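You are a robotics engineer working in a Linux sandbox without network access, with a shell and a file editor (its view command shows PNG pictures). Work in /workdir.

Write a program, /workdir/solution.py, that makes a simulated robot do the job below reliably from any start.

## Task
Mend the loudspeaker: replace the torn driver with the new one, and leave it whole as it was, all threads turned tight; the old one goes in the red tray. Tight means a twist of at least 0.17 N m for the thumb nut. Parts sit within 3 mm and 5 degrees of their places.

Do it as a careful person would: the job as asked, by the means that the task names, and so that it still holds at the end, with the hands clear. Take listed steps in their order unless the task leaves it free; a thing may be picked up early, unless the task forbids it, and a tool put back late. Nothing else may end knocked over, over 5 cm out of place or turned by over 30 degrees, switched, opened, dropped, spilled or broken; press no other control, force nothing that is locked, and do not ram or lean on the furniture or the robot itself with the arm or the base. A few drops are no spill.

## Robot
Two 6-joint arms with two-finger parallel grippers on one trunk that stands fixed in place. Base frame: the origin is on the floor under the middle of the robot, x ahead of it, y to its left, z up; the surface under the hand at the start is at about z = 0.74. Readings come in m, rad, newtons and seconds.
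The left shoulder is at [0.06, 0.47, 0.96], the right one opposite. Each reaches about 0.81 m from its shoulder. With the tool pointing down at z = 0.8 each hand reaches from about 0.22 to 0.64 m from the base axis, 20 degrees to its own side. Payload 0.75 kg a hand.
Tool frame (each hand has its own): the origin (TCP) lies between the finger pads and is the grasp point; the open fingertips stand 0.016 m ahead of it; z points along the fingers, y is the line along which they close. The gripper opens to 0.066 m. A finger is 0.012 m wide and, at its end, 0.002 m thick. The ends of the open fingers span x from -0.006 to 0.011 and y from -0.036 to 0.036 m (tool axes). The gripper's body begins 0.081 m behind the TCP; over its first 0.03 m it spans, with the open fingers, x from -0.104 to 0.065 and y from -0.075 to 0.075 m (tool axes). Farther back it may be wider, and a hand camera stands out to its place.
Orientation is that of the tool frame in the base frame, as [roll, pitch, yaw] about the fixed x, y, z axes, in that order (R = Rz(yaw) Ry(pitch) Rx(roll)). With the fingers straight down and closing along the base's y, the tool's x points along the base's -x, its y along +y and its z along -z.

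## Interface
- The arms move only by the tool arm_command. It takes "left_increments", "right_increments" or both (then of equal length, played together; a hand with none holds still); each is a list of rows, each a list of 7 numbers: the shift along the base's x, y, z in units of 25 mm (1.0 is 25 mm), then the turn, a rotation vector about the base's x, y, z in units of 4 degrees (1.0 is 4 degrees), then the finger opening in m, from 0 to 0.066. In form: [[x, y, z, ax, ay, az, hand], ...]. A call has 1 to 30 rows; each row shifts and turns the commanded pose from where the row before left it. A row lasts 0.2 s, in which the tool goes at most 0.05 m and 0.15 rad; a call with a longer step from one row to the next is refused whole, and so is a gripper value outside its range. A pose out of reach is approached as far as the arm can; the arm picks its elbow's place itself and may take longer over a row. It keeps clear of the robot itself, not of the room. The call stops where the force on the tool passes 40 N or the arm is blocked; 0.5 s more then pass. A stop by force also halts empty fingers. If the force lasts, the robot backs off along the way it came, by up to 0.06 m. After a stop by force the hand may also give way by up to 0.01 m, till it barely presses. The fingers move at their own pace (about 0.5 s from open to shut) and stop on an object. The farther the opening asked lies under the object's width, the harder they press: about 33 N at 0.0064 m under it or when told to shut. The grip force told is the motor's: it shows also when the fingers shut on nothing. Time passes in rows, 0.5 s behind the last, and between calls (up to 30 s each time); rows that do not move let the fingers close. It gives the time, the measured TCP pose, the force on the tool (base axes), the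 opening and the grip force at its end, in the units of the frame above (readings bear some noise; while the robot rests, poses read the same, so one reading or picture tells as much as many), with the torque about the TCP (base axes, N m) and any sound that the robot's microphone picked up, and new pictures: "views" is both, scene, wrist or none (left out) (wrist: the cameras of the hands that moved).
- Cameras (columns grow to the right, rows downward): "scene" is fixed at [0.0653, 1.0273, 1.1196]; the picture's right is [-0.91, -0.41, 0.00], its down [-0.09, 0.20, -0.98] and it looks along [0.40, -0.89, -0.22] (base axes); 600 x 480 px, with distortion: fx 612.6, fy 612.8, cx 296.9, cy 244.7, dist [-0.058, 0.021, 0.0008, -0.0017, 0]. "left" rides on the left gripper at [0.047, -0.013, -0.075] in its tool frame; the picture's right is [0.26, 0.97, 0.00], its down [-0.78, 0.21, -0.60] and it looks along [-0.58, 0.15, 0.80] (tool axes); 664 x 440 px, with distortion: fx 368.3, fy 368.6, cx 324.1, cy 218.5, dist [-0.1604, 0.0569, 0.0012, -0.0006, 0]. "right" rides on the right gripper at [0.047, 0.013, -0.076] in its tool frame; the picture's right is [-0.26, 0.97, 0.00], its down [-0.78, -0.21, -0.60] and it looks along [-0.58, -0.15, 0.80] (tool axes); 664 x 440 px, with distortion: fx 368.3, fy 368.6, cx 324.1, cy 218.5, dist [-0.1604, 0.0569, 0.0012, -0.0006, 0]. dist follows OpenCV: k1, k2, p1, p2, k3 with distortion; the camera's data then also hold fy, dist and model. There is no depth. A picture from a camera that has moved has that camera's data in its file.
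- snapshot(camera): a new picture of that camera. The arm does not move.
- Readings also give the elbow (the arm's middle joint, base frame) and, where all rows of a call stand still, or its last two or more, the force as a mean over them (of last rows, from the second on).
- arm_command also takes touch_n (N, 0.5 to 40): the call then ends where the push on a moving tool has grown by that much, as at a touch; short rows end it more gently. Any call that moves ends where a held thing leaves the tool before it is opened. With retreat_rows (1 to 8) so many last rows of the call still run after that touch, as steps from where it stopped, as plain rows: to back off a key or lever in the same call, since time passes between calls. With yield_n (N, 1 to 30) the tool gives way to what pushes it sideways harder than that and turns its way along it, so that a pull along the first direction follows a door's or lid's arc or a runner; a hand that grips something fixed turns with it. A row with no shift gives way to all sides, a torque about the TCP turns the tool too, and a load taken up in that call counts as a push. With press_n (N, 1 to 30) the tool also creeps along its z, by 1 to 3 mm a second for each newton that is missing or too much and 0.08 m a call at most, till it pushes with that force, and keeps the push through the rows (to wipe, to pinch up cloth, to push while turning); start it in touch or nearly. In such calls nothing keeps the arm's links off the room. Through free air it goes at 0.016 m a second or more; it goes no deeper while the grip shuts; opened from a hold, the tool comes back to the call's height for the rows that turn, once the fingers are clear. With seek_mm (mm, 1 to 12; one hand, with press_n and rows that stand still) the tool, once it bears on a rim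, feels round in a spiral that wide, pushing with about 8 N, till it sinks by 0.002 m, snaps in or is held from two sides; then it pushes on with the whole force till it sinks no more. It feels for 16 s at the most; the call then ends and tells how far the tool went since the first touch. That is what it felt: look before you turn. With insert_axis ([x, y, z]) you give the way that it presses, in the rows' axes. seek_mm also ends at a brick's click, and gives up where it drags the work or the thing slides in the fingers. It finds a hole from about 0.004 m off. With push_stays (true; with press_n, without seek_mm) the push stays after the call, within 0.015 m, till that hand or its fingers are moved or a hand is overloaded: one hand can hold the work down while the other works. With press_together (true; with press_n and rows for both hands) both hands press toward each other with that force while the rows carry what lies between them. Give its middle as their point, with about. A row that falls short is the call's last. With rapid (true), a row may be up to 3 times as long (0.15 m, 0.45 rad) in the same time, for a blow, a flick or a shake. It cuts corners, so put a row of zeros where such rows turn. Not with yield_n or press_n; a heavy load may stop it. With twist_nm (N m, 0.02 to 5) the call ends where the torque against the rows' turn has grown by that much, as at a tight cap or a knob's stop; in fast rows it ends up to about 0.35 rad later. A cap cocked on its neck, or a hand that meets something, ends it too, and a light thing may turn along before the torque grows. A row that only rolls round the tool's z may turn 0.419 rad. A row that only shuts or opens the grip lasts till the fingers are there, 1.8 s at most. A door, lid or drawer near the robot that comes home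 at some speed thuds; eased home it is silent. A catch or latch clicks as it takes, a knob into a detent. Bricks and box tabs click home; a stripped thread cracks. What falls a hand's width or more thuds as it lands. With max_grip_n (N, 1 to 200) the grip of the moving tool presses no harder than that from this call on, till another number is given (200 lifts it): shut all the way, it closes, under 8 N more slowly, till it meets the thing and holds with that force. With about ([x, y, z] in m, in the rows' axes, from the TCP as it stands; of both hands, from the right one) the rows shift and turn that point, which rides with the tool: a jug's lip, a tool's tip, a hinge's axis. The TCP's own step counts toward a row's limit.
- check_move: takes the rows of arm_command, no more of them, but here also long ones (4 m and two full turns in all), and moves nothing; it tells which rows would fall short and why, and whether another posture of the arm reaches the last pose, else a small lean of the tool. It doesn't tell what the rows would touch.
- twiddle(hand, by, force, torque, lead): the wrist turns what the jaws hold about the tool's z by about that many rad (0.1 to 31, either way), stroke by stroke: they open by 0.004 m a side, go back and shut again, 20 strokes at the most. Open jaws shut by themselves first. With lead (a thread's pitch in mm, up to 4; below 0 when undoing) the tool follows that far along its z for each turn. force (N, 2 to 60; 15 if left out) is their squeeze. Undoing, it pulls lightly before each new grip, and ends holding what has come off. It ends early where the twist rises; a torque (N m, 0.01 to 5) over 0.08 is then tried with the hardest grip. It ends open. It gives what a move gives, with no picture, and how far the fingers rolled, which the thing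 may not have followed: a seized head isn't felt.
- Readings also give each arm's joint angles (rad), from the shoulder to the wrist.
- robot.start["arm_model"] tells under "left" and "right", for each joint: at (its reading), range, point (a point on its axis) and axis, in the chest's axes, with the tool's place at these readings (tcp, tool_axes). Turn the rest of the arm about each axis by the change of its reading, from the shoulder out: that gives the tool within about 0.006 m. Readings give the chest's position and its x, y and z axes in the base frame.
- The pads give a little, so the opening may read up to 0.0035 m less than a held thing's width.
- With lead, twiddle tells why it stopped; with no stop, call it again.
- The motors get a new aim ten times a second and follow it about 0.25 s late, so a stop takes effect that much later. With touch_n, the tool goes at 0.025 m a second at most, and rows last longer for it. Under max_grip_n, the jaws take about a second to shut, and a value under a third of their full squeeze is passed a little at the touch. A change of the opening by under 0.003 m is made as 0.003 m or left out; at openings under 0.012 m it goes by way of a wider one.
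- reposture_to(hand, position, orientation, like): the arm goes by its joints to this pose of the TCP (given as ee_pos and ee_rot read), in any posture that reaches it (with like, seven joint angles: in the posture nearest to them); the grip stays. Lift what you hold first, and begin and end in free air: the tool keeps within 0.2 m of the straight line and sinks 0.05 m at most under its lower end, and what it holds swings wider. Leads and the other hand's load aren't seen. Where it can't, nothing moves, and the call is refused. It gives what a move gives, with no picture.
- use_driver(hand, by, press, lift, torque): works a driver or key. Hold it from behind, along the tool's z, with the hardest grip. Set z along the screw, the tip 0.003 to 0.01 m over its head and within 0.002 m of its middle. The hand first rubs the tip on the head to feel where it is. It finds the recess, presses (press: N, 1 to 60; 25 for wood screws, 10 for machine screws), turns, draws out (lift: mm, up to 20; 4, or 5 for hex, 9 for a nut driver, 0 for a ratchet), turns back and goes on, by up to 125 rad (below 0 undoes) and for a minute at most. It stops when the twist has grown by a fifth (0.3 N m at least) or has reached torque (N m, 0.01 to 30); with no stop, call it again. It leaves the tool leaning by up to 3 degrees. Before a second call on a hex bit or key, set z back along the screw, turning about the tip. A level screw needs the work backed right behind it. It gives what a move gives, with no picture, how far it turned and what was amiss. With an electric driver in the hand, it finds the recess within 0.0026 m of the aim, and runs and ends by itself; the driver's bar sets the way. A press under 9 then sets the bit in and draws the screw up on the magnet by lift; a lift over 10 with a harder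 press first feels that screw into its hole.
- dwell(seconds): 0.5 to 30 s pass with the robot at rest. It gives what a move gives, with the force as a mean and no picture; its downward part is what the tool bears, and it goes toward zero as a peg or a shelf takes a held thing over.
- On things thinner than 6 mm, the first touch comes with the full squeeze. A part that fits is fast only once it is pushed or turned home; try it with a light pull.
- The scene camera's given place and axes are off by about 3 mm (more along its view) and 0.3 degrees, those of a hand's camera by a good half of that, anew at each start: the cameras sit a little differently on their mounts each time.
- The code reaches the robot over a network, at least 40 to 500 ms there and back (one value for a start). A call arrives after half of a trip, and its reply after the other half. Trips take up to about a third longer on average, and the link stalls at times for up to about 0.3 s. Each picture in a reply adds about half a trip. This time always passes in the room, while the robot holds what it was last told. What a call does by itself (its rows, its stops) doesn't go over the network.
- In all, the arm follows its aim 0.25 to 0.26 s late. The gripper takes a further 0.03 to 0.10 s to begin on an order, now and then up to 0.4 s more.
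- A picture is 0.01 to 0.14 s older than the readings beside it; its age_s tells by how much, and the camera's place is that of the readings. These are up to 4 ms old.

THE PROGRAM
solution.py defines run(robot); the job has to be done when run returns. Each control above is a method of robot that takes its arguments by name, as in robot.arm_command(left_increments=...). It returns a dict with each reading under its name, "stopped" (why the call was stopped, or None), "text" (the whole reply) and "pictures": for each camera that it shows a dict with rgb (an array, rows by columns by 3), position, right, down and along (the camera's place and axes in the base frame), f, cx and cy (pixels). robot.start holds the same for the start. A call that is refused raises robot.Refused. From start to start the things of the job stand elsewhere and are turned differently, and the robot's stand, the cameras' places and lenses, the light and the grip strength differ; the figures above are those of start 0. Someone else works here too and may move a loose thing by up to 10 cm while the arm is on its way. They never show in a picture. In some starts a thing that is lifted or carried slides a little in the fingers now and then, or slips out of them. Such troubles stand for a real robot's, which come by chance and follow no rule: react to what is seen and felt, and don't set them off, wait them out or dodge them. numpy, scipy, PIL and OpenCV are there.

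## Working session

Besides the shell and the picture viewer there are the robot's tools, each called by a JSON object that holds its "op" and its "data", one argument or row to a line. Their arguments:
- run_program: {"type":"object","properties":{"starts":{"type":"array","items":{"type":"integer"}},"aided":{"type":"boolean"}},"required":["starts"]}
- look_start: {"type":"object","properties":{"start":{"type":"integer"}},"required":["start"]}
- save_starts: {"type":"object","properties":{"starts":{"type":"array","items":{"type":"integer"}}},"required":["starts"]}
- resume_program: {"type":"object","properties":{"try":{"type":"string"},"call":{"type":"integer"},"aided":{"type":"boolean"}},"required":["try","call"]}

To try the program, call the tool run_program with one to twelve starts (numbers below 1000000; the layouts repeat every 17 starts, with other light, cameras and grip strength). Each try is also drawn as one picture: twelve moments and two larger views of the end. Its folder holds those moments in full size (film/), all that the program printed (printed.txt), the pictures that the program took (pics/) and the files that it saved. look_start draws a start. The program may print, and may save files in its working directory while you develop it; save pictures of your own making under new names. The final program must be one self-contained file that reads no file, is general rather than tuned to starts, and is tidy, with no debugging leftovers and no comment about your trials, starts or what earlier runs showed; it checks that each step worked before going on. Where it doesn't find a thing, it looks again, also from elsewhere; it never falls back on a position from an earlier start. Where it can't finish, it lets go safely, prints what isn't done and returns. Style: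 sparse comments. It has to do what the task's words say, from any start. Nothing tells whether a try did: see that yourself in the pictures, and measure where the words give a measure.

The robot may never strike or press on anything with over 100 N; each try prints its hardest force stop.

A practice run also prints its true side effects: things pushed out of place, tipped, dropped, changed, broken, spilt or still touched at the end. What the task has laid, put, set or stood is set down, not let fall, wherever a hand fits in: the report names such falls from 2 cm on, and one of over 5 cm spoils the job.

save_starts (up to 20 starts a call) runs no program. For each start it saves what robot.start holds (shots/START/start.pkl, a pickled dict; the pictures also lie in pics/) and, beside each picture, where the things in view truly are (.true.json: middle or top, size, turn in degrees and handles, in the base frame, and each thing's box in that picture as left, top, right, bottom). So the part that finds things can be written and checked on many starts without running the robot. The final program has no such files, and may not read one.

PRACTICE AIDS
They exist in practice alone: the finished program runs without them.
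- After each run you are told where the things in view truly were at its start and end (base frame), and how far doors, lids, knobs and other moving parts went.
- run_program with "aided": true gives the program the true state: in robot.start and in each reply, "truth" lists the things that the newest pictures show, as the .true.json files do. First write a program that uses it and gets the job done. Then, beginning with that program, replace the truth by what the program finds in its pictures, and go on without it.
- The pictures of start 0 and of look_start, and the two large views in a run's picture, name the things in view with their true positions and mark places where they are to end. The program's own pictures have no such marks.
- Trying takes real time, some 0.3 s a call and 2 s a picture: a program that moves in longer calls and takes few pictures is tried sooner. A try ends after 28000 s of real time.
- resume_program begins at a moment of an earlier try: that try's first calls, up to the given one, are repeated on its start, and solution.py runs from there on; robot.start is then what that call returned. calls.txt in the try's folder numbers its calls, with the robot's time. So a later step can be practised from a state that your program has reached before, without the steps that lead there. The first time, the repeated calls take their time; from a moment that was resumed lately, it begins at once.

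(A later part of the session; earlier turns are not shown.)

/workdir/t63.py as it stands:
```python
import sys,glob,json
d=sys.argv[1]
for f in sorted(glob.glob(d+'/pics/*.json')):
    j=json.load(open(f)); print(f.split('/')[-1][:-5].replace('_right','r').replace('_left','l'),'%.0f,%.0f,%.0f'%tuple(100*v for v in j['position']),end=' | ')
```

View /workdir/v/m.png

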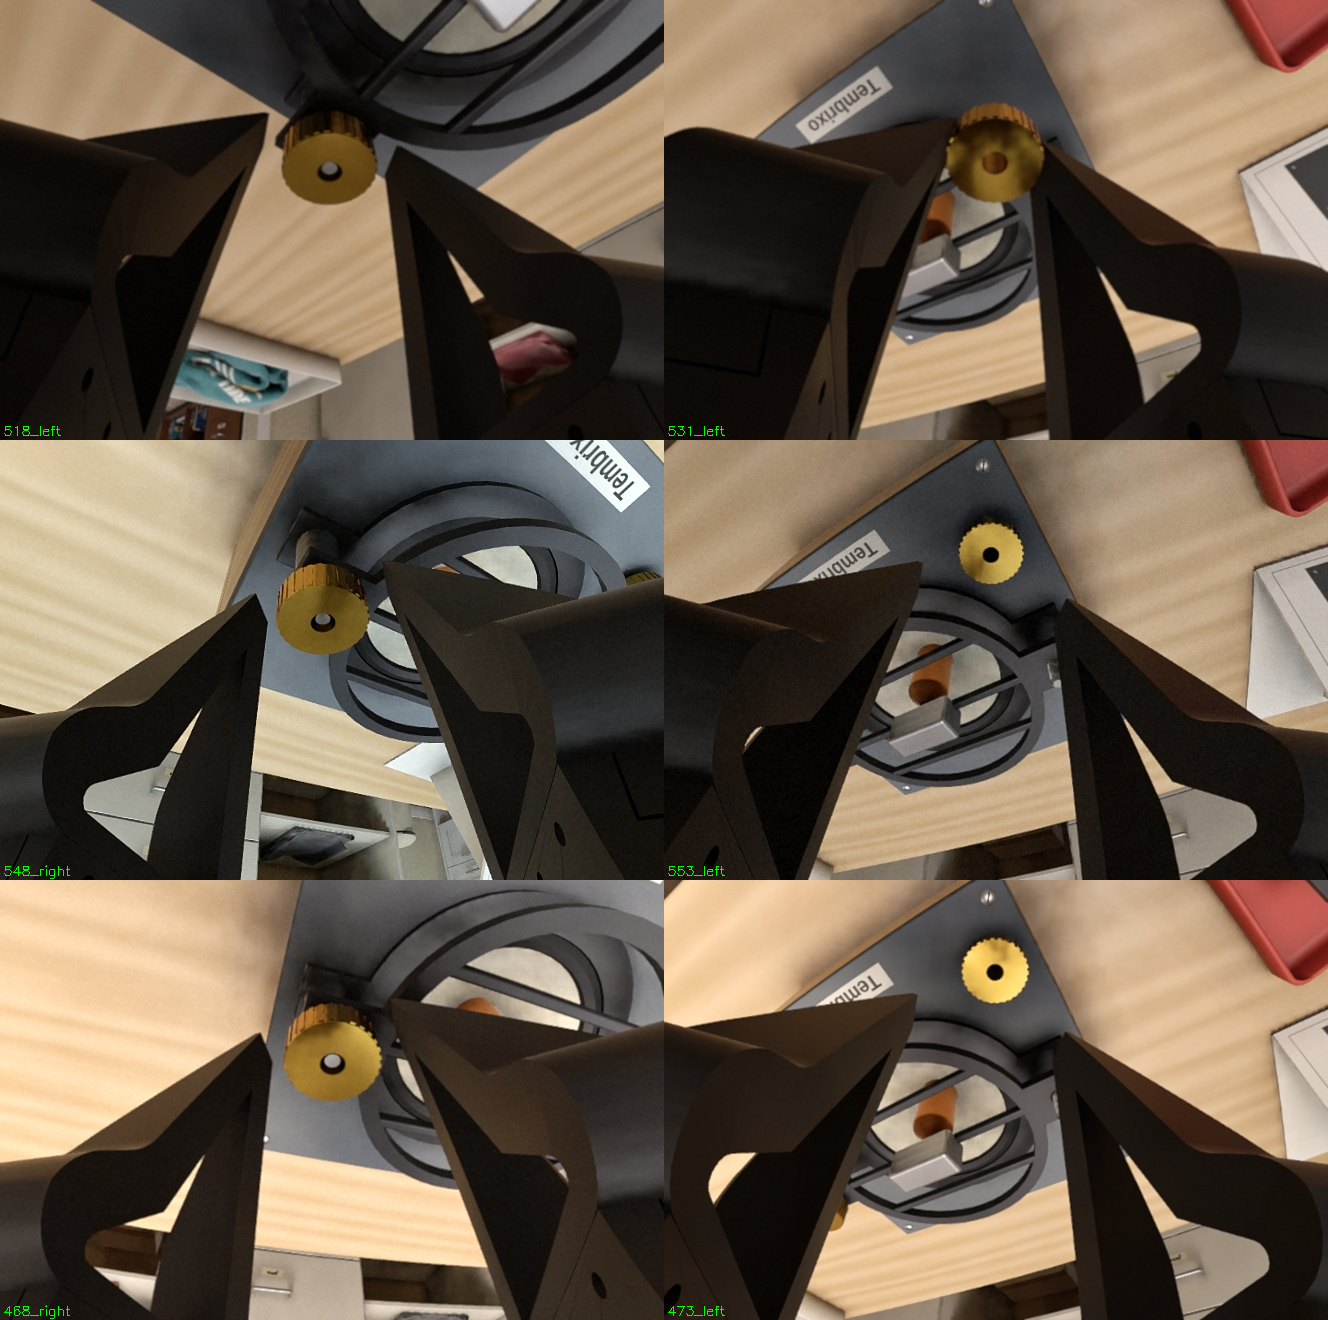

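```bash
cd /workdir && for s in 151 134; do echo "== $s"; python3 t63.py runs/060_start$s; echo; done; cat mont.py; head -5 runs/060_start151/calls.txt; ls runs/060_start151
```

```text
== 151
000l 26,17,120 | 000r 30,-7,110 | 000_scene 13,96,149 | 005l 38,11,104 | 006l 38,11,104 | 009l 40,15,103 | 011l 41,14,100 | 014l 42,14,98 | 019l 46,16,98 | 022l 46,16,98 | 025l 46,17,98 | 028l 46,17,98 | 031l 46,17,98 | 034l 46,17,98 | 037l 46,17,98 | 040l 46,17,98 | 043l 46,17,98 | 046l 46,17,98 | 049l 46,17,98 | 052l 46,17,98 | 055l 46,17,98 | 059l 42,14,100 | 068l 42,14,100 | 070l 37,14,100 | 077l 37,14,100 | 082r 40,-7,101 | 084r 41,-6,99 | 086r 41,-5,97 | 091r 40,-3,97 | 093r 40,-4,97 | 097r 40,-3,96 | 101r 40,-3,97 | 103r 40,-4,97 | 109r 40,-4,96 | 113r 40,-4,97 | 115r 40,-4,97 | 118r 40,-4,97 | 121r 40,-4,97 | 124r 40,-4,97 | 126r 40,-4,97 | 130r 40,-4,97 | 132r 40,-4,97 | 135r 40,-4,97 | 137r 40,-4,96 | 141r 40,-4,96 | 143r 40,-4,96 | 146r 40,-4,97 | 148r 40,-4,96 | 153r 41,-5,99 | 160r 41,-5,99 | 162r 37,-6,99 | 168r 36,-6,100 | 172l 30,47,109 | 175l 40,4,100 | 181l 41,4,99 | 183l 42,55,100 | 191l 42,54,87 | 195l 42,14,100 | 208l 42,14,101 | 210l 35,10,101 | 216l 35,10,101 | 221r 41,-5,99 | 231r 41,-5,99 | 233r 34,-2,99 | 240r 35,-3,99 | 243l 29,36,101 | 246l 38,8,97 | 258l 39,8,96 | 262l 36,42,101 | 263_scene 13,96,149 | 270l 36,42,89 | 273l 30,36,102 | 276l 25,14,109 | 278l 26,6,109 | 283r 42,-24,104 | 285r 42,-24,91 | 293r 43,-24,104 | 296r 28,-8,104 | 304r 29,-8,92 | 309l 26,-4,100 | 311l 27,-4,87 | 317l 27,-4,100 | 321l 38,7,95 | 326l 38,7,95 | 334l 38,7,94 | 339l 38,6,95 | 344r 35,-2,99 | 353r 35,-2,99 | 355r 41,-5,99 | 360r 41,-5,98 | 364r 41,-5,98 | 372r 41,-5,100 | 376l 35,10,101 | 383l 35,10,101 | 385l 42,14,101 | 389l 42,14,100 | 393l 43,13,99 | 399l 42,14,101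 | 401l 42,55,100 | 403l 42,55,86 | 412l 42,55,100 | 415l 40,3,100 | 419l 40,4,99 | 427l 40,3,98 | 432l 41,3,100 | 436r 36,-6,99 | 443r 36,-6,99 | 445r 41,-5,99 | 449r 41,-5,98 | 455r 41,-5,97 | 460r 43,-7,97 | 462r 43,-7,97 | 466r 43,-7,97 | 468r 43,-7,97 | 470r 43,-7,97 | 473r 43,-7,97 | 475r 43,-7,97 | 480r 43,-7,97 | 482r 43,-7,97 | 484r 43,-7,97 | 487r 43,-7,97 | 489r 43,-7,97 | 491r 43,-7,97 | 494r 43,-7,97 | 496r 43,-7,97 | 499r 43,-7,96 | 507r 41,-3,97 | 517r 41,-3,97 | 527r 41,-3,97 | 538r 41,-3,97 | 548r 41,-6,97 | 553l 37,13,100 | 555l 37,13,100 | 557l 36,14,101 | 559l 37,14,100 | 561l 38,13,100 | 567l 38,13,100 | 569l 42,13,100 | 572l 42,13,99 | 580l 42,13,98 | 587l 43,8,98 | 593l 42,8,98 | 595l 42,8,98 | 598l 42,8,98 | 600l 42,8,98 | 604l 42,9,98 | 607l 42,9,98 | 609l 42,9,98 | 611l 42,9,98 | 617l 42,9,98 | 620l 42,11,98 | 624l 42,11,97 | 627l 42,10,97 | 642l 47,16,98 | 653l 42,12,98 | 
== 134
000l 24,74,114 | 000r 29,-8,110 | 000_scene 19,91,166 | 006l 38,10,104 | 007l 38,10,104 | 010l 40,15,103 | 012l 41,14,100 | 014l 42,14,98 | 019l 46,16,98 | 022l 46,17,98 | 025l 46,16,98 | 029l 46,17,98 | 032l 46,17,98 | 035l 46,17,98 | 038l 46,17,98 | 041l 46,17,98 | 044l 46,17,98 | 047l 46,17,98 | 050l 46,17,98 | 054l 46,17,98 | 057l 46,17,98 | 063l 42,13,100 | 068l 42,13,100 | 071l 38,15,100 | 077l 38,15,100 | 082r 40,-7,101 | 084r 40,-6,98 | 086r 41,-5,96 | 091r 40,-3,97 | 099r 40,-3,97 | 102r 40,-3,97 | 106r 40,-3,97 | 110r 40,-3,97 | 112r 41,-3,97 | 116r 41,-4,96 | 119r 41,-3,97 | 122r 41,-3,97 | 124r 41,-3,97 | 129r 41,-4,97 | 132r 41,-4,97 | 135r 41,-4,97 | 139r 41,-4,97 | 142r 41,-3,97 | 145r 41,-4,97 | 148r 41,-4,97 | 150r 41,-3,97 | 155r 41,-3,97 | 157r 41,-3,97 | 160r 41,-3,97 | 167r 41,-4,97 | 172r 41,-4,97 | 177r 41,-5,99 | 182r 41,-5,99 | 184r 37,-6,99 |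 190r 37,-6,99 | 193l 30,47,109 | 195l 29,35,109 | 198l 40,4,100 | 206l 41,4,100 | 208l 41,57,100 | 215l 42,57,87 | 220l 43,14,101 | 231l 43,14,101 | 233l 36,10,101 | 241l 36,10,101 | 245r 41,-5,99 | 254r 41,-5,99 | 256r 35,-2,99 | 263r 35,-3,99 | 266l 29,36,101 | 269l 39,8,96 | 280l 39,8,96 | 284l 36,42,101 | 285_scene 19,91,166 | 292l 36,42,89 | 295l 30,36,102 | 298l 25,14,109 | 300l 25,6,108 | 305r 42,-24,104 | 307r 42,-24,91 | 316r 43,-24,105 | 319r 28,-8,105 | 328r 28,-8,91 | 333l 27,-3,100 | 335l 27,-3,87 | 343l 26,-3,100 | 346l 38,7,95 | 350l 38,6,95 | 358l 38,7,94 | 360l 38,7,93 | 366l 38,6,95 | 371r 35,-2,99 | 378r 35,-3,99 | 381r 41,-5,99 | 386r 41,-5,98 | 391r 41,-5,97 | 397r 41,-5,99 | 401l 35,10,100 | 407l 35,10,100 | 409l 43,14,100 | 413l 43,14,100 | 417l 43,14,99 | 422l 42,14,101 | 424l 41,57,100 | 426l 41,57,86 | 432l 41,57,100 | 435l 41,4,100 | 438l 41,4,99 | 448l 41,4,98 | 456l 41,4,100 | 460r 36,-5,99 | 465r 36,-5,98 | 467r 41,-5,99 | 471r 41,-5,97 | 476r 41,-5,97 | 482r 43,-7,97 | 484r 43,-7,97 | 487r 43,-7,97 | 489r 43,-7,97 | 493r 43,-7,97 | 495r 43,-7,97 | 500r 43,-7,96 | 502r 43,-7,97 | 505r 43,-7,97 | 510r 43,-7,97 | 512r 43,-7,97 | 514r 43,-7,97 | 516r 43,-7,97 | 522r 44,-7,97 | 524r 44,-7,97 | 529r 44,-7,96 | 531r 44,-7,97 | 541r 42,-3,98 | 550r 42,-3,97 | 560r 42,-4,97 | 570r 42,-4,97 | 578r 42,-4,97 | 590r 42,-3,97 | 603r 43,-7,97 | 608l 37,12,100 | 610l 37,12,100 | 613l 36,14,100 | 615l 37,13,100 | 617l 38,13,100 | 623l 38,12,100 | 625l 43,13,100 | 628l 43,13,99 | 632l 43,13,98 | 638l 43,8,98 | 640l 43,8,98 | 644l 43,8,98 | 646l 43,8,98 | 652l 43,8,98 | 656l 43,8,97 | 659l 43,8,98 | 661l 43,8,98 | 663l 43,8,98 | 667l 42,11,98 | 671l 43,8,98 | 686l 47,15,98 | 699l 47,15,98 | 714l 43,13,98 | 
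import sys,cv2,numpy as np
def mont(out,files,cols=2,scale=1.0,crop=None):
    ims=[]
    for f in files:
        im=cv2.imread(f) if isinstance(f,str) else f
        if crop: im=im[crop[1]:crop[3],crop[0]:crop[2]]
        if ims and not crop: im=cv2.resize(im,(ims[0].shape[1],ims[0].shape[0]))
        else: im=cv2.resize(im,None,fx=scale,fy=scale,interpolation=cv2.INTER_CUBIC if scale>1 else cv2.INTER_AREA)
        im=im.copy()
        if isinstance(f,str): cv2.putText(im,f.split('/')[-1][:-4],(3,im.shape[0]-5),0,0.45,(0,255,0),1)
        ims.append(im)
    while len(ims)%cols: ims.append(np.zeros_like(ims[0]))
    cv2.imwrite(out,np.vstack([np.hstack(ims[i:i+cols]) for i in range(0,len(ims),cols)]))
if __name__=='__main__':
    crop=None; a=sys.argv[1:]
    if a[3].count(',')==3: crop=list(map(int,a.pop(3).split(',')))
    mont(a[0],a[3:],int(a[1]),float(a[2]),crop)
1 15.7 s reposture_to
2 16.6 s reposture_to
3 19.1 s arm_command
4 19.2 s snapshot
5 22.8 s snapshot
calls.txt
film
film.png
pics
printed.txt
solution.py
```

```bash
cd /workdir && P=runs/060_start151/pics; python3 mont.py v/m.png 3 0.75 $P/077_left.png $P/210_left.png $P/309_left.png $P/376_left.png $P/383_left.png $P/415_left.png $P/553_left.png $P/557_left.png $P/561_left.png
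```

```text
(no output)
```

View /workdir/v/m.png

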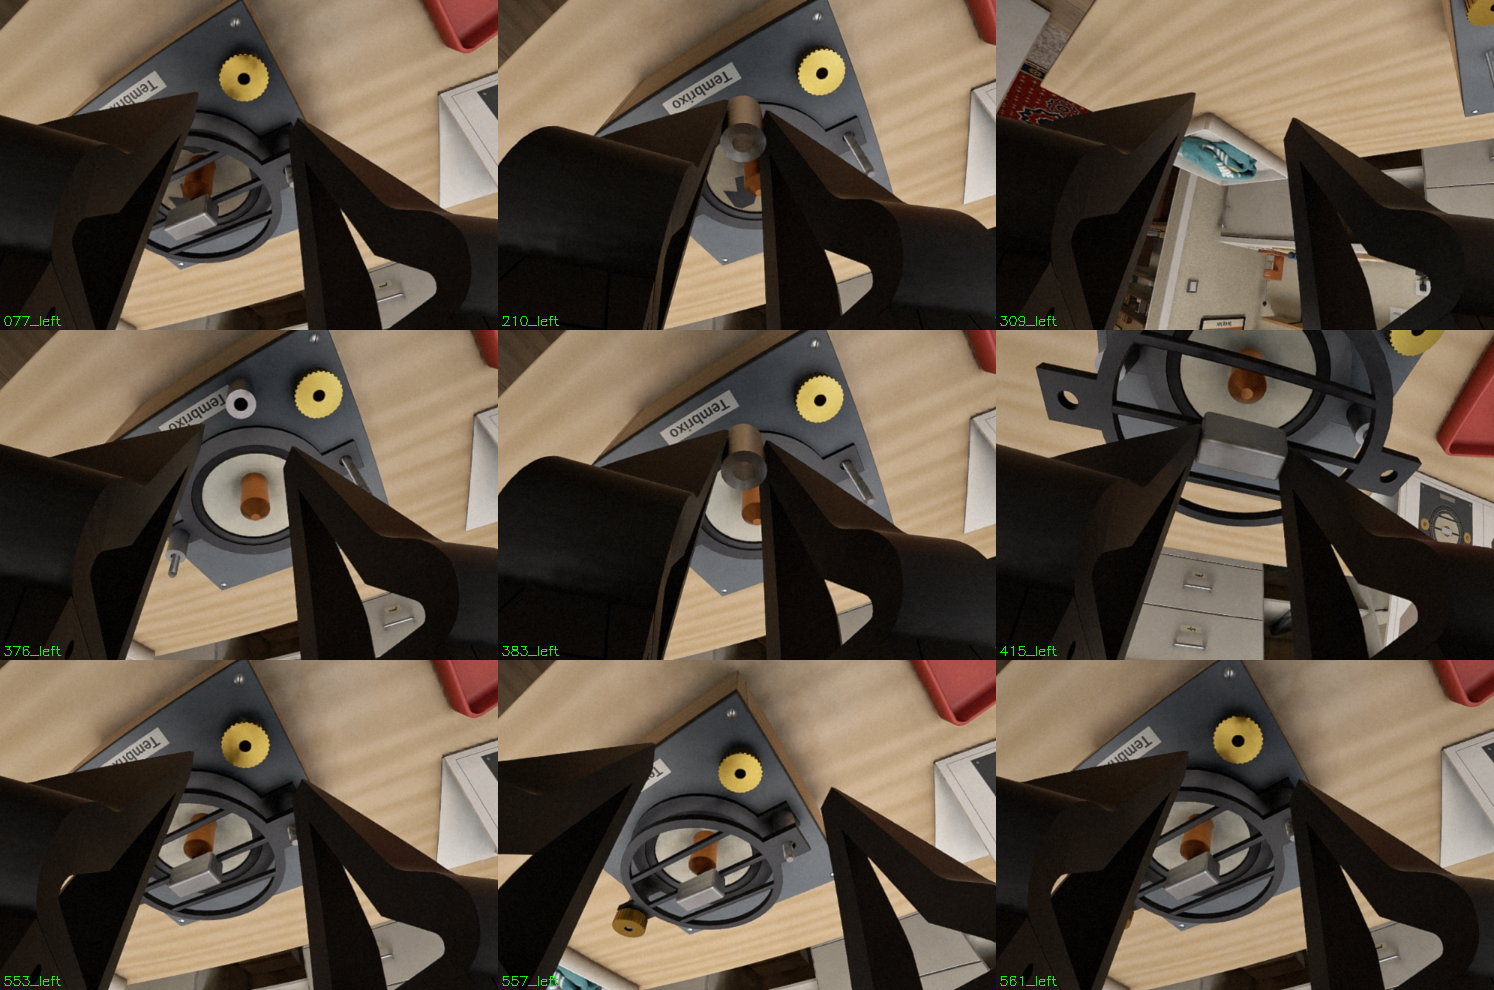

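```bash
cd /workdir && for s in 128 169 152; do echo "== $s"; python3 t63.py runs/060_start$s | sed 's/ | /|/g'; echo; done
```

```text
== 128
000l 28,71,114|000r 27,-14,110|000_scene 9,113,113|005r 37,-8,103|006r 37,-8,103|012l 41,10,103|014l 41,10,100|017l 42,9,98|024l 46,11,98|027l 46,12,98|030l 46,12,98|033l 46,12,98|036l 46,12,98|039l 46,12,98|042l 46,12,98|045l 46,12,98|049l 46,12,98|054l 46,12,98|057l 46,12,98|060l 46,12,97|066l 42,9,100|077l 42,9,100|079l 37,10,100|086l 37,10,100|091r 40,-10,102|093r 41,-9,99|095r 41,-9,97|100r 41,-4,98|103r 41,-4,98|105r 41,-4,98|108r 41,-4,98|110r 41,-4,97|114r 41,-4,98|116r 41,-4,98|120r 41,-4,97|124r 41,-4,98|129r 41,-4,97|134r 41,-4,97|136r 41,-4,97|139r 41,-4,97|143r 42,-8,100|148r 42,-8,100|151r 36,-9,100|157r 36,-9,100|159r 29,-44,108|163r 38,2,98|172r 38,2,98|176r 36,-52,98|184r 37,-52,85|190l 42,10,100|199l 42,10,100|202l 34,6,100|208l 35,6,100|212r 41,-9,100|225r 41,-9,100|227r 35,-6,100|234r 35,-6,100|237l 34,31,101|239l 38,4,94|250l 38,3,95|253l 37,27,99|254_scene 9,113,113|261l 37,27,87|264l 34,32,102|269r 41,-39,99|271r 42,-39,86|279r 41,-40,99|284r 38,-3,94|291r 37,-3,93|301r 37,-3,93|303r 38,-3,94|309r 37,-3,93|318r 37,-3,93|321r 38,-3,94|326r 37,-3,93|334r 37,-3,92|337r 37,-3,91|340r 36,-2,91|347r 37,-3,91|358r 37,-3,90|361r 37,-3,91|365r 37,-3,90|372r 37,-3,90|375r 37,-3,91|380r 37,-3,90|389r 37,-3,90|392r 37,-3,89|394r 37,-3,91|395r 37,-3,91|401r 41,-39,96|408r 41,-39,83|411r 42,-39,99|413r 42,-39,86|423r 43,-39,99|427r 38,-3,94|432r 37,-3,93|437r 37,-3,92|440r 37,-3,92|445r 37,-3,92|450r 37,-3,90|461r 37,-3,90|465r 37,-2,91|470r 36,-3,90|481r 36,-2,89|485r 36,-2,91|487r 36,-3,90|496r 37,-2,89|499r 36,-2,91|501r 36,-2,90|510r 37,-2,89|513r 36,-2,91|516r 36,-2,90|524r 36,-2,89|530r 37,-2,91|531r 37,-2,91|534r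 33,-2,95|536r 34,-1,96|540r 40,-39,96|548r 41,-39,83|552r 42,-38,99|554r 42,-38,86|562r 42,-38,99|566r 38,-3,93|571r 37,-3,93|572r 37,-3,93|577r 38,-2,95|580r 36,-6,100|592r 36,-5,100|594r 42,-8,100|598r 42,-8,99|606r 42,-8,97|612r 43,-8,100|615r 40,-10,100|619l 34,6,100|628l 35,6,100|630l 42,10,100|634l 42,9,99|642l 42,9,98|648l 42,10,100|651r 37,-52,98|653r 37,-52,85|661r 37,-52,98|665r 38,2,98|672r 38,2,96|678r 38,2,96|686r 39,2,99|688r 36,-8,100|696r 36,-8,100|698r 42,-9,100|703r 42,-8,99|709r 42,-8,98|715r 46,-11,98|719r 46,-11,98|721r 46,-11,98|727r 46,-11,97|732r 46,-11,98|737r 46,-11,98|739r 46,-11,98|743r 46,-11,98|745r 46,-11,98|752r 45,-11,98|767r 42,-3,98|783r 41,-6,98|788l 37,9,100|794l 37,9,100|796l 42,9,100|801l 42,9,98|807l 42,9,98|813l 42,4,98|815l 42,5,98|818l 42,4,98|821l 42,5,98|824l 42,4,98|826l 42,5,97|829l 42,4,97|831l 42,4,98|834l 42,5,98|838l 41,8,97|841l 41,6,98|856l 46,12,97|872l 45,12,97|
== 169
000l 30,23,116|000r 31,-1,110|000_scene -6,79,156|005l 39,14,104|006l 39,14,104|009l 40,20,103|011l 41,19,100|014l 42,19,98|019l 46,22,98|022l 46,22,98|025l 46,22,98|028l 46,22,98|031l 46,22,98|034l 46,22,98|037l 46,22,98|040l 46,22,98|043l 46,22,98|047l 46,22,98|050l 46,22,98|053l 46,22,98|056l 46,22,98|060l 42,18,100|071l 43,18,100|073l 37,18,100|080l 37,19,100|082l 40,8,102|085l 41,7,99|087l 42,7,97|092l 45,9,97|094l 45,9,97|101l 44,9,97|104l 44,9,97|107l 44,9,97|110l 44,9,97|115l 44,9,97|118l 44,9,97|121l 44,9,97|124l 44,9,97|126l 44,9,97|129l 44,9,97|133l 44,9,97|136l 44,9,97|140l 44,9,97|143l 44,9,97|145l 44,9,97|148l 44,9,97|153l 42,7,99|161l 42,6,100|165l 34,13,99|168l 35,15,100|170l 39,11,100|173l 38,10,100|180l 38,10,100|182l 38,13,102|190l 38,13,102|192l 31,50,109|195l 42,9,101|207l 43,9,100|209l 42,59,101|217l 42,59,88|221l 42,17,100|230l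 43,18,100|232l 46,18,100|238l 46,18,100|241l 41,7,99|250l 41,7,99|252l 48,16,99|261l 48,15,99|263l 31,39,101|266l 41,13,98|275l 41,13,98|279l 36,39,103|280_scene -6,79,156|287l 36,39,91|290l 31,39,101|293l 25,14,109|295l 26,6,109|300r 42,-16,104|302r 42,-16,91|307r 42,-16,104|309r 27,-4,104|317r 27,-4,91|323l 27,1,101|325l 27,0,88|332l 27,1,101|335l 39,12,96|339l 39,12,96|349l 39,11,95|354l 39,12,96|356l 48,15,100|365l 48,15,100|367l 42,6,100|372l 42,6,99|382l 42,6,97|387l 42,6,100|389l 46,18,100|396l 46,18,101|398l 42,18,101|401l 42,18,99|406l 42,17,99|413l 43,17,101|415l 42,59,101|417l 43,59,88|426l 43,59,101|429l 42,8,101|434l 43,9,100|439l 43,8,99|449l 43,8,101|451l 35,16,99|459l 35,16,99|462l 34,16,100|464l 35,16,100|467l 34,15,99|473l 34,15,99|476l 42,8,99|480l 42,8,98|490l 42,7,98|493l 42,8,99|497l 42,8,98|506l 42,7,97|512l 41,4,97|514l 41,4,97|516l 41,4,97|518l 41,4,97|521l 41,4,97|523l 41,4,97|525l 41,4,97|528l 41,4,97|530l 41,4,97|533l 41,4,97|535l 41,4,97|537l 41,4,97|539l 41,4,97|548l 44,9,97|557l 44,9,97|572l 44,9,97|575l 38,18,100|577l 38,18,100|579l 36,19,100|581l 37,18,100|583l 38,18,100|589l 38,18,100|591l 42,17,100|595l 43,17,99|600l 43,17,98|610l 43,13,98|612l 43,13,98|614l 43,13,98|616l 43,13,98|618l 43,13,98|621l 43,13,98|624l 43,13,98|627l 43,13,98|630l 43,13,98|633l 43,14,98|647l 47,21,98|665l 46,21,98|
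== 152
000l 29,23,112|000r 23,-5,113|000_scene 6,-69,182|005l 38,14,104|006l 38,14,104|009l 40,20,103|011l 41,19,100|014l 42,18,98|018l 46,22,98|021l 46,22,98|024l 46,22,98|027l 46,22,98|030l 46,22,98|034l 46,22,98|037l 46,22,98|040l 46,22,98|043l 46,22,98|046l 46,22,98|049l 46,22,98|052l 46,22,98|055l 46,22,98|058l 46,22,98|064l 43,18,100|073l 43,18,100|075l 37,19,100|082l 37,19,100|084l 40,8,102|086l 41,8,99|089l 42,7,97|094l 45,9,97|096l 45,10,97|100l 45,9,97|103l 44,9,97|107l 44,9,97|109l 44,9,97|113l 44,9,97|115l 44,9,97|118l 44,9,97|120l 44,9,97|123l 44,9,97|125l 44,9,97|128l 44,9,97|130l 44,9,97|133l 44,9,97|135l 44,9,97|139l 44,9,97|141l 44,9,97|144l 44,9,97|147l 44,9,97|152l 41,7,99|159l 42,7,99|162l 34,15,99|167l 34,15,99|169l 30,50,109|172l 42,9,101|183l 42,9,100|185l 42,59,101|193l 43,59,88|196l 42,18,101|208l 43,18,100|210l 46,18,100|216l 46,18,100|218l 41,7,100|231l 42,7,100|233l 48,16,99|240l 48,16,99|242l 30,38,101|245l 41,13,98|254l 41,13,99|258l 36,38,103|259_scene 6,-69,182|266l 36,38,91|269l 31,38,102|272l 25,15,109|274l 26,6,108|279r 42,-15,104|281r 41,-15,91|286r 41,-15,104|288r 27,-2,104|297r 27,-2,91|302l 27,2,102|304l 27,2,88|310l 27,2,101|313l 39,12,96|318l 39,12,96|323l 39,12,95|330l 39,12,97|333l 48,16,99|340l 48,16,99|343l 42,8,99|347l 42,8,98|350l 43,8,98|355l 42,8,99|357l 47,18,100|365l 47,18,100|367l 43,18,100|370l 43,18,99|377l 43,18,98|385l 43,18,100|387l 42,59,101|389l 43,59,87|395l 44,59,101|398l 42,9,101|405l 43,9,100|409l 43,9,99|418l 43,9,101|420l 35,17,99|426l 35,17,99|429l 41,7,99|435l 41,7,98|440l 41,7,97|446l 41,4,98|449l 41,4,98|452l 41,4,97|455l 41,4,97|457l 41,4,97|459l 41,4,97|463l 41,4,97|465l 41,4,97|467l 41,4,97|470l 41,4,97|472l 41,4,97|474l 41,4,97|476l 41,4,97|482l 41,4,97|485l 41,4,97|493l 44,9,97|504l 45,9,96|519l 44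,9,97|522l 38,19,100|524l 38,19,100|527l 36,19,101|529l 37,18,100|531l 38,18,100|539l 38,18,100|541l 42,18,100|545l 42,18,99|551l 43,18,98|557l 43,14,98|559l 43,14,98|561l 43,14,98|563l 43,14,98|567l 43,14,98|569l 43,14,98|572l 43,14,98|575l 43,14,98|577l 43,14,98|580l 42,16,98|593l 47,21,98|606l 47,21,98|619l 42,17,98|
```

```bash
cd /workdir && P=runs/060_start128/pics; python3 mont.py v/m.png 3 0.75 $P/284_right.png $P/291_right.png $P/301_right.png $P/318_right.png $P/334_right.png $P/389_right.png $P/432_right.png $P/437_right.png $P/450_right.png $P/566_right.png $P/571_right.png $P/577_right.png; P=runs/060_start169/pics; Q=runs/060_start152/pics; R=runs/060_start134/pics; python3 mont.py v/m2.png 3 0.75 $P/165_left.png $P/168_left.png $P/170_left.png $P/459_left.png $P/462_left.png $P/464_left.png $P/080_left.png $Q/082_left.png $R/077_left.png $P/575_left.png $Q/522_left.png $R/608_left.png
```

```text
(no output)
```

View /workdir/v/m.png

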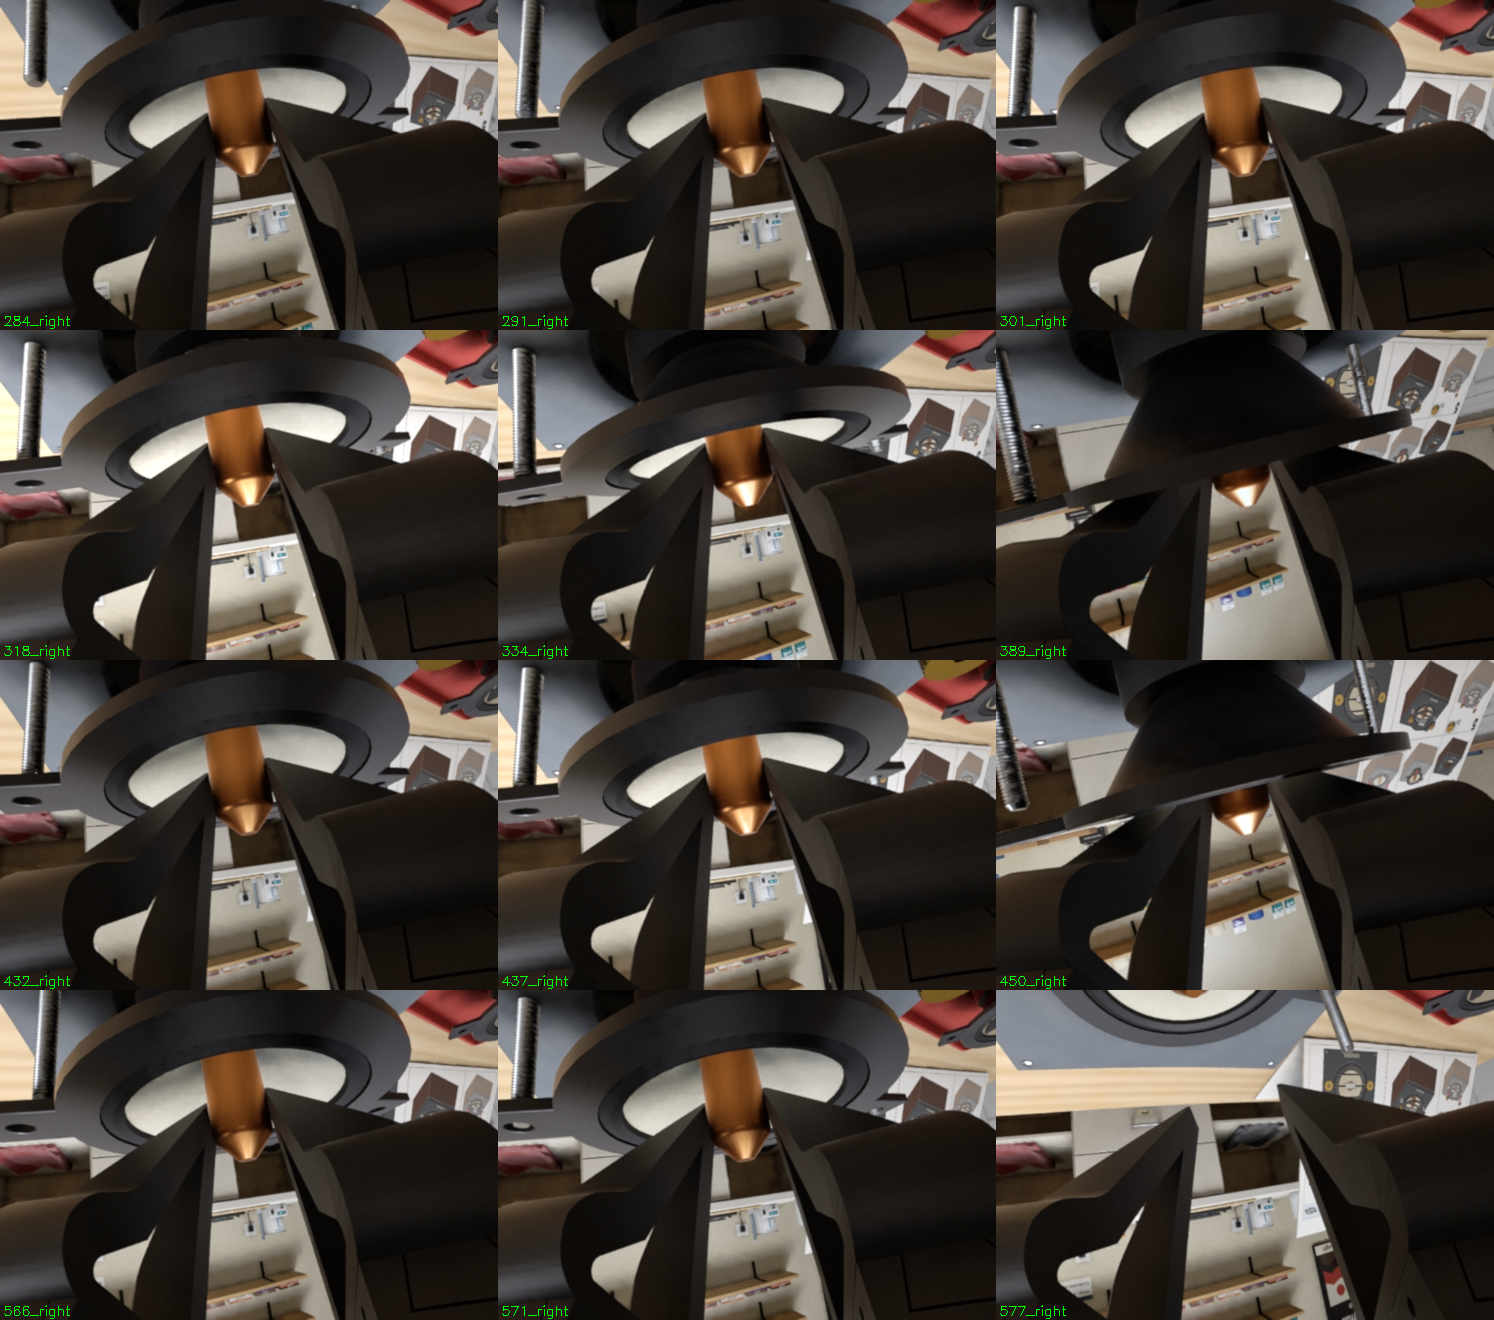

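View /workdir/v/m2.png

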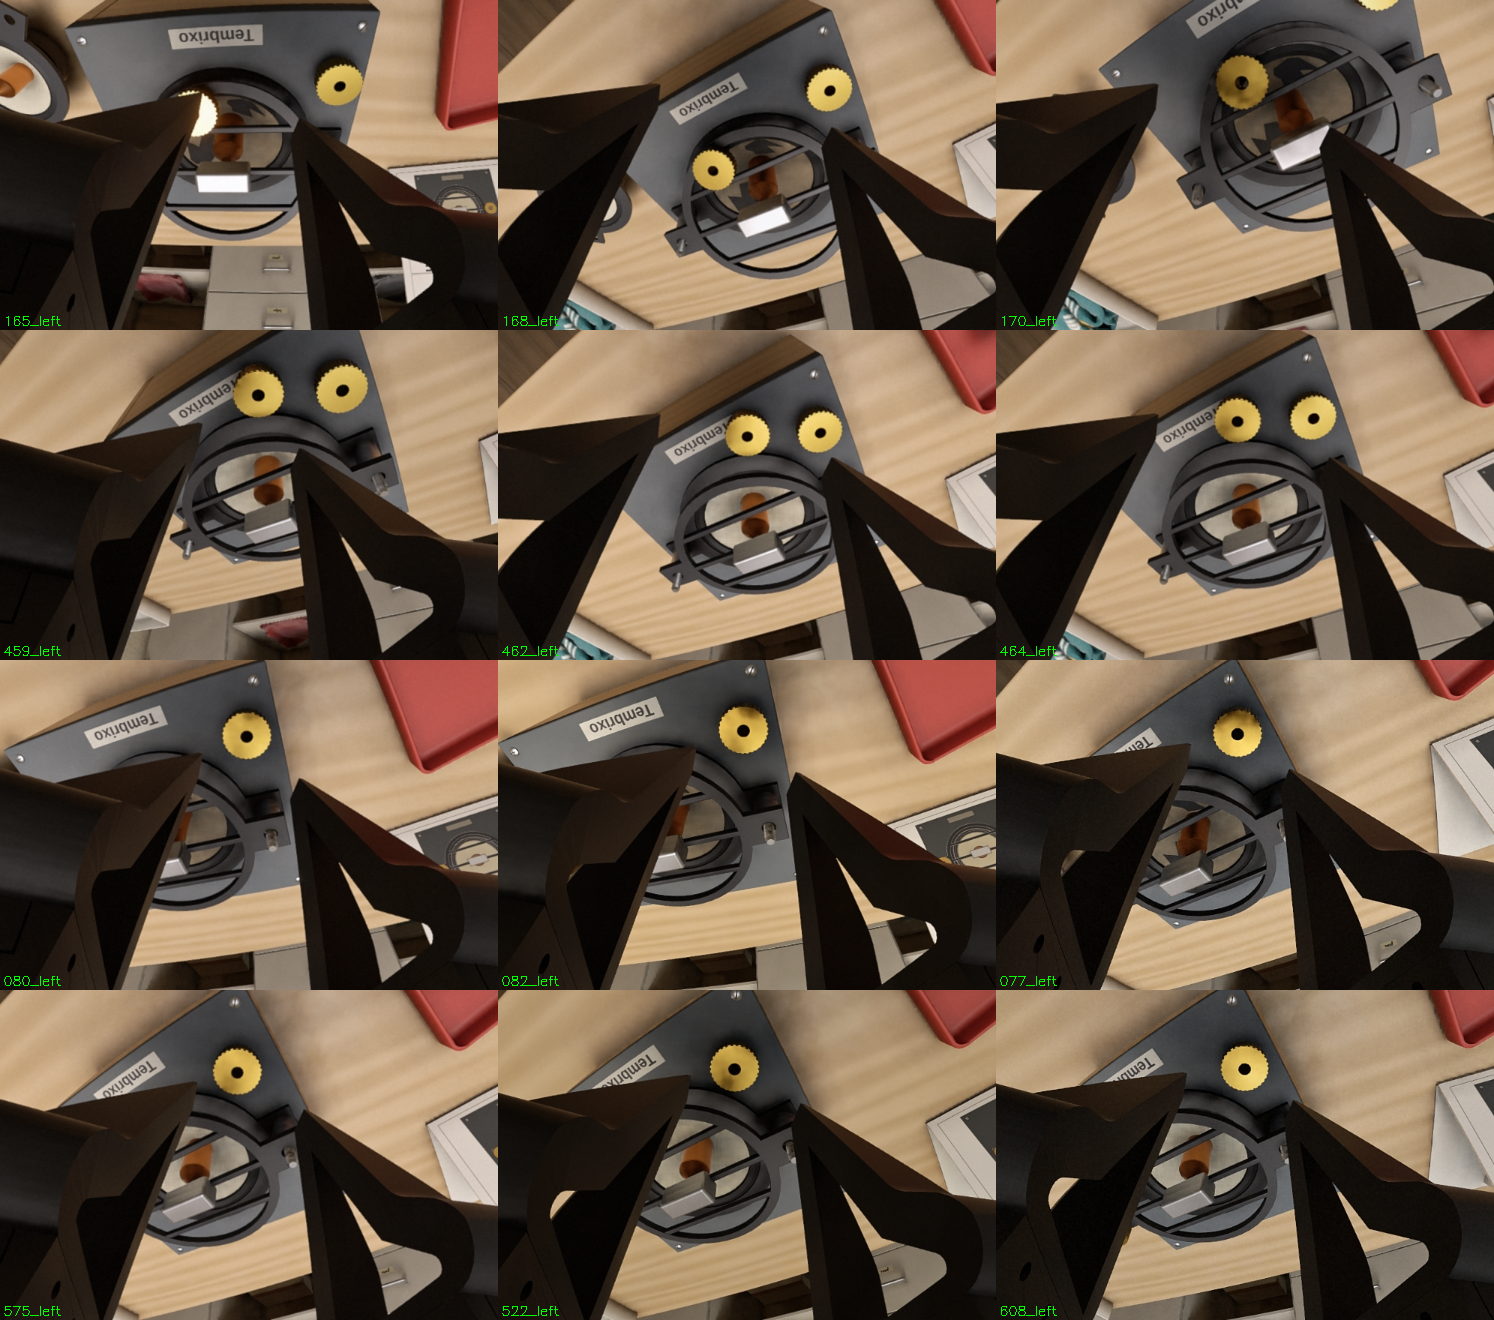

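```bash
cd /workdir && cmp solution.py runs/060_start133/solution.py && echo "solution.py is the tested file"; grep -nE "^\s*(import|from) " solution.py; echo "-- file access / leftovers:"; grep -nEi "\bopen\(|pickle|imread|imwrite|np\.load|truth|/workdir|TODO|debug|trial|earlier run|layout" solution.py; echo "-- prints:"; grep -n "print(" solution.py; echo "-- comments:"; grep -n "#" solution.py | cut -c1-110
```

```text
solution.py is the tested file
5:from contextlib import suppress
6:from itertools import chain, repeat
8:import cv2
9:import numpy as np
10:from scipy.spatial import ConvexHull
11:from scipy.spatial.transform import Rotation
-- file access / leftovers:
-- prints:
2017:                print(f"Trying again, as {trouble}")
2060:        print("The loudspeaker is mended and the torn driver is in the red tray.")
2062:        print(f"Stopped, as {trouble}. Not done: {', '.join(words for words, _, _ in left)}.")
-- comments:
18:# ---------------------------------------------------------------- rigid poses
90:# ---------------------------------------------------------------- the parts' shapes (given in mm)
337:# ---------------------------------------------------------------- pictures and fitting shapes to them
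740:# ---------------------------------------------------------------- the arms
1172:# ---------------------------------------------------------------- what is where
1404:# ---------------------------------------------------------------- moving the parts
1489:    # ------------------------------------------------------------ choosing a grasp
1547:    # ------------------------------------------------------------ picking and placing
1709:# ---------------------------------------------------------------- the job
1828:    # ------------------------------------------------------------ the steps
```

View /workdir/runs/060_start128/film.png

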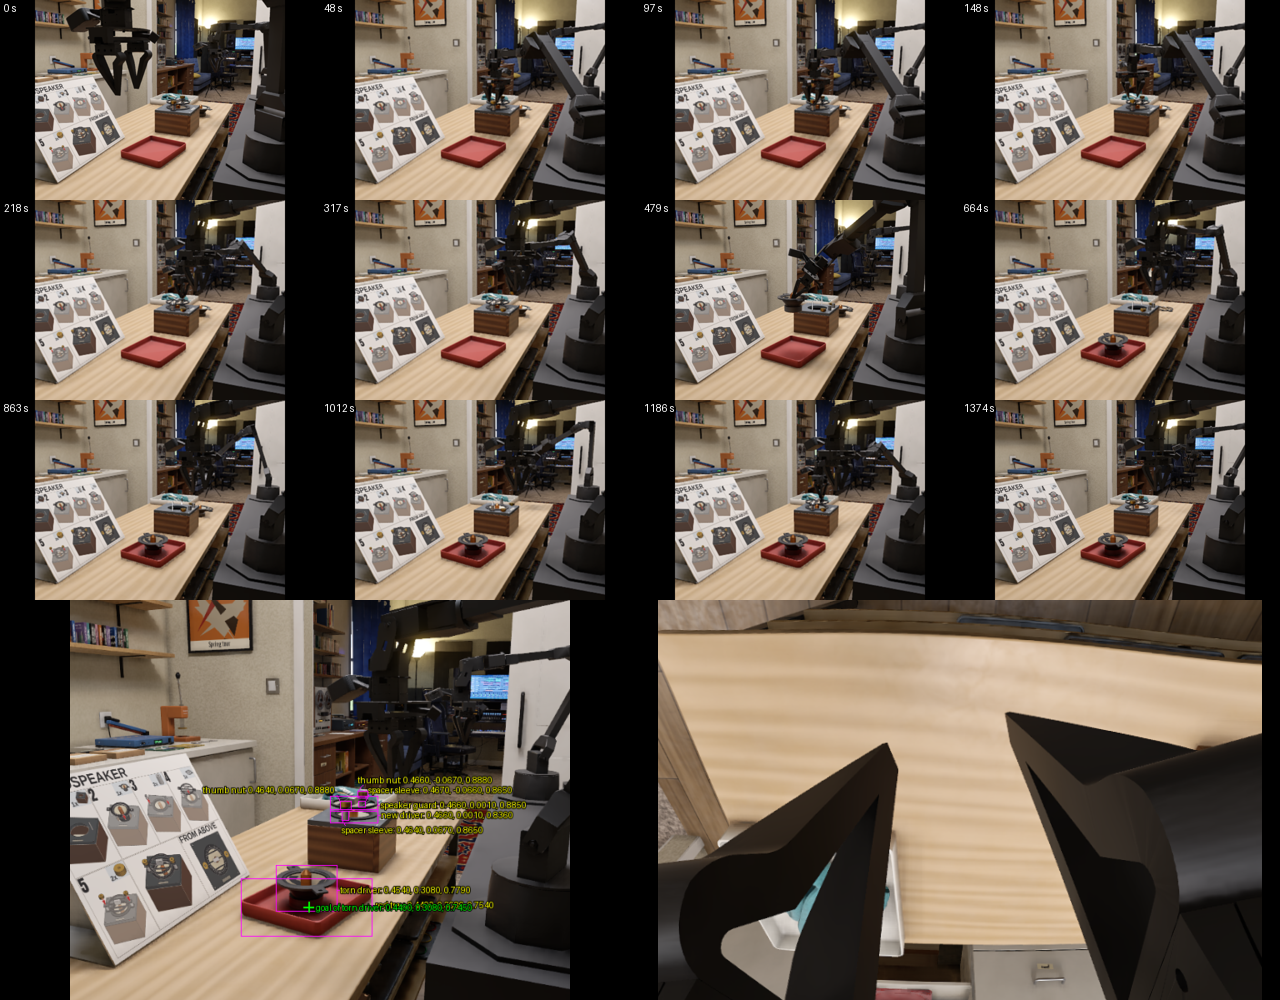

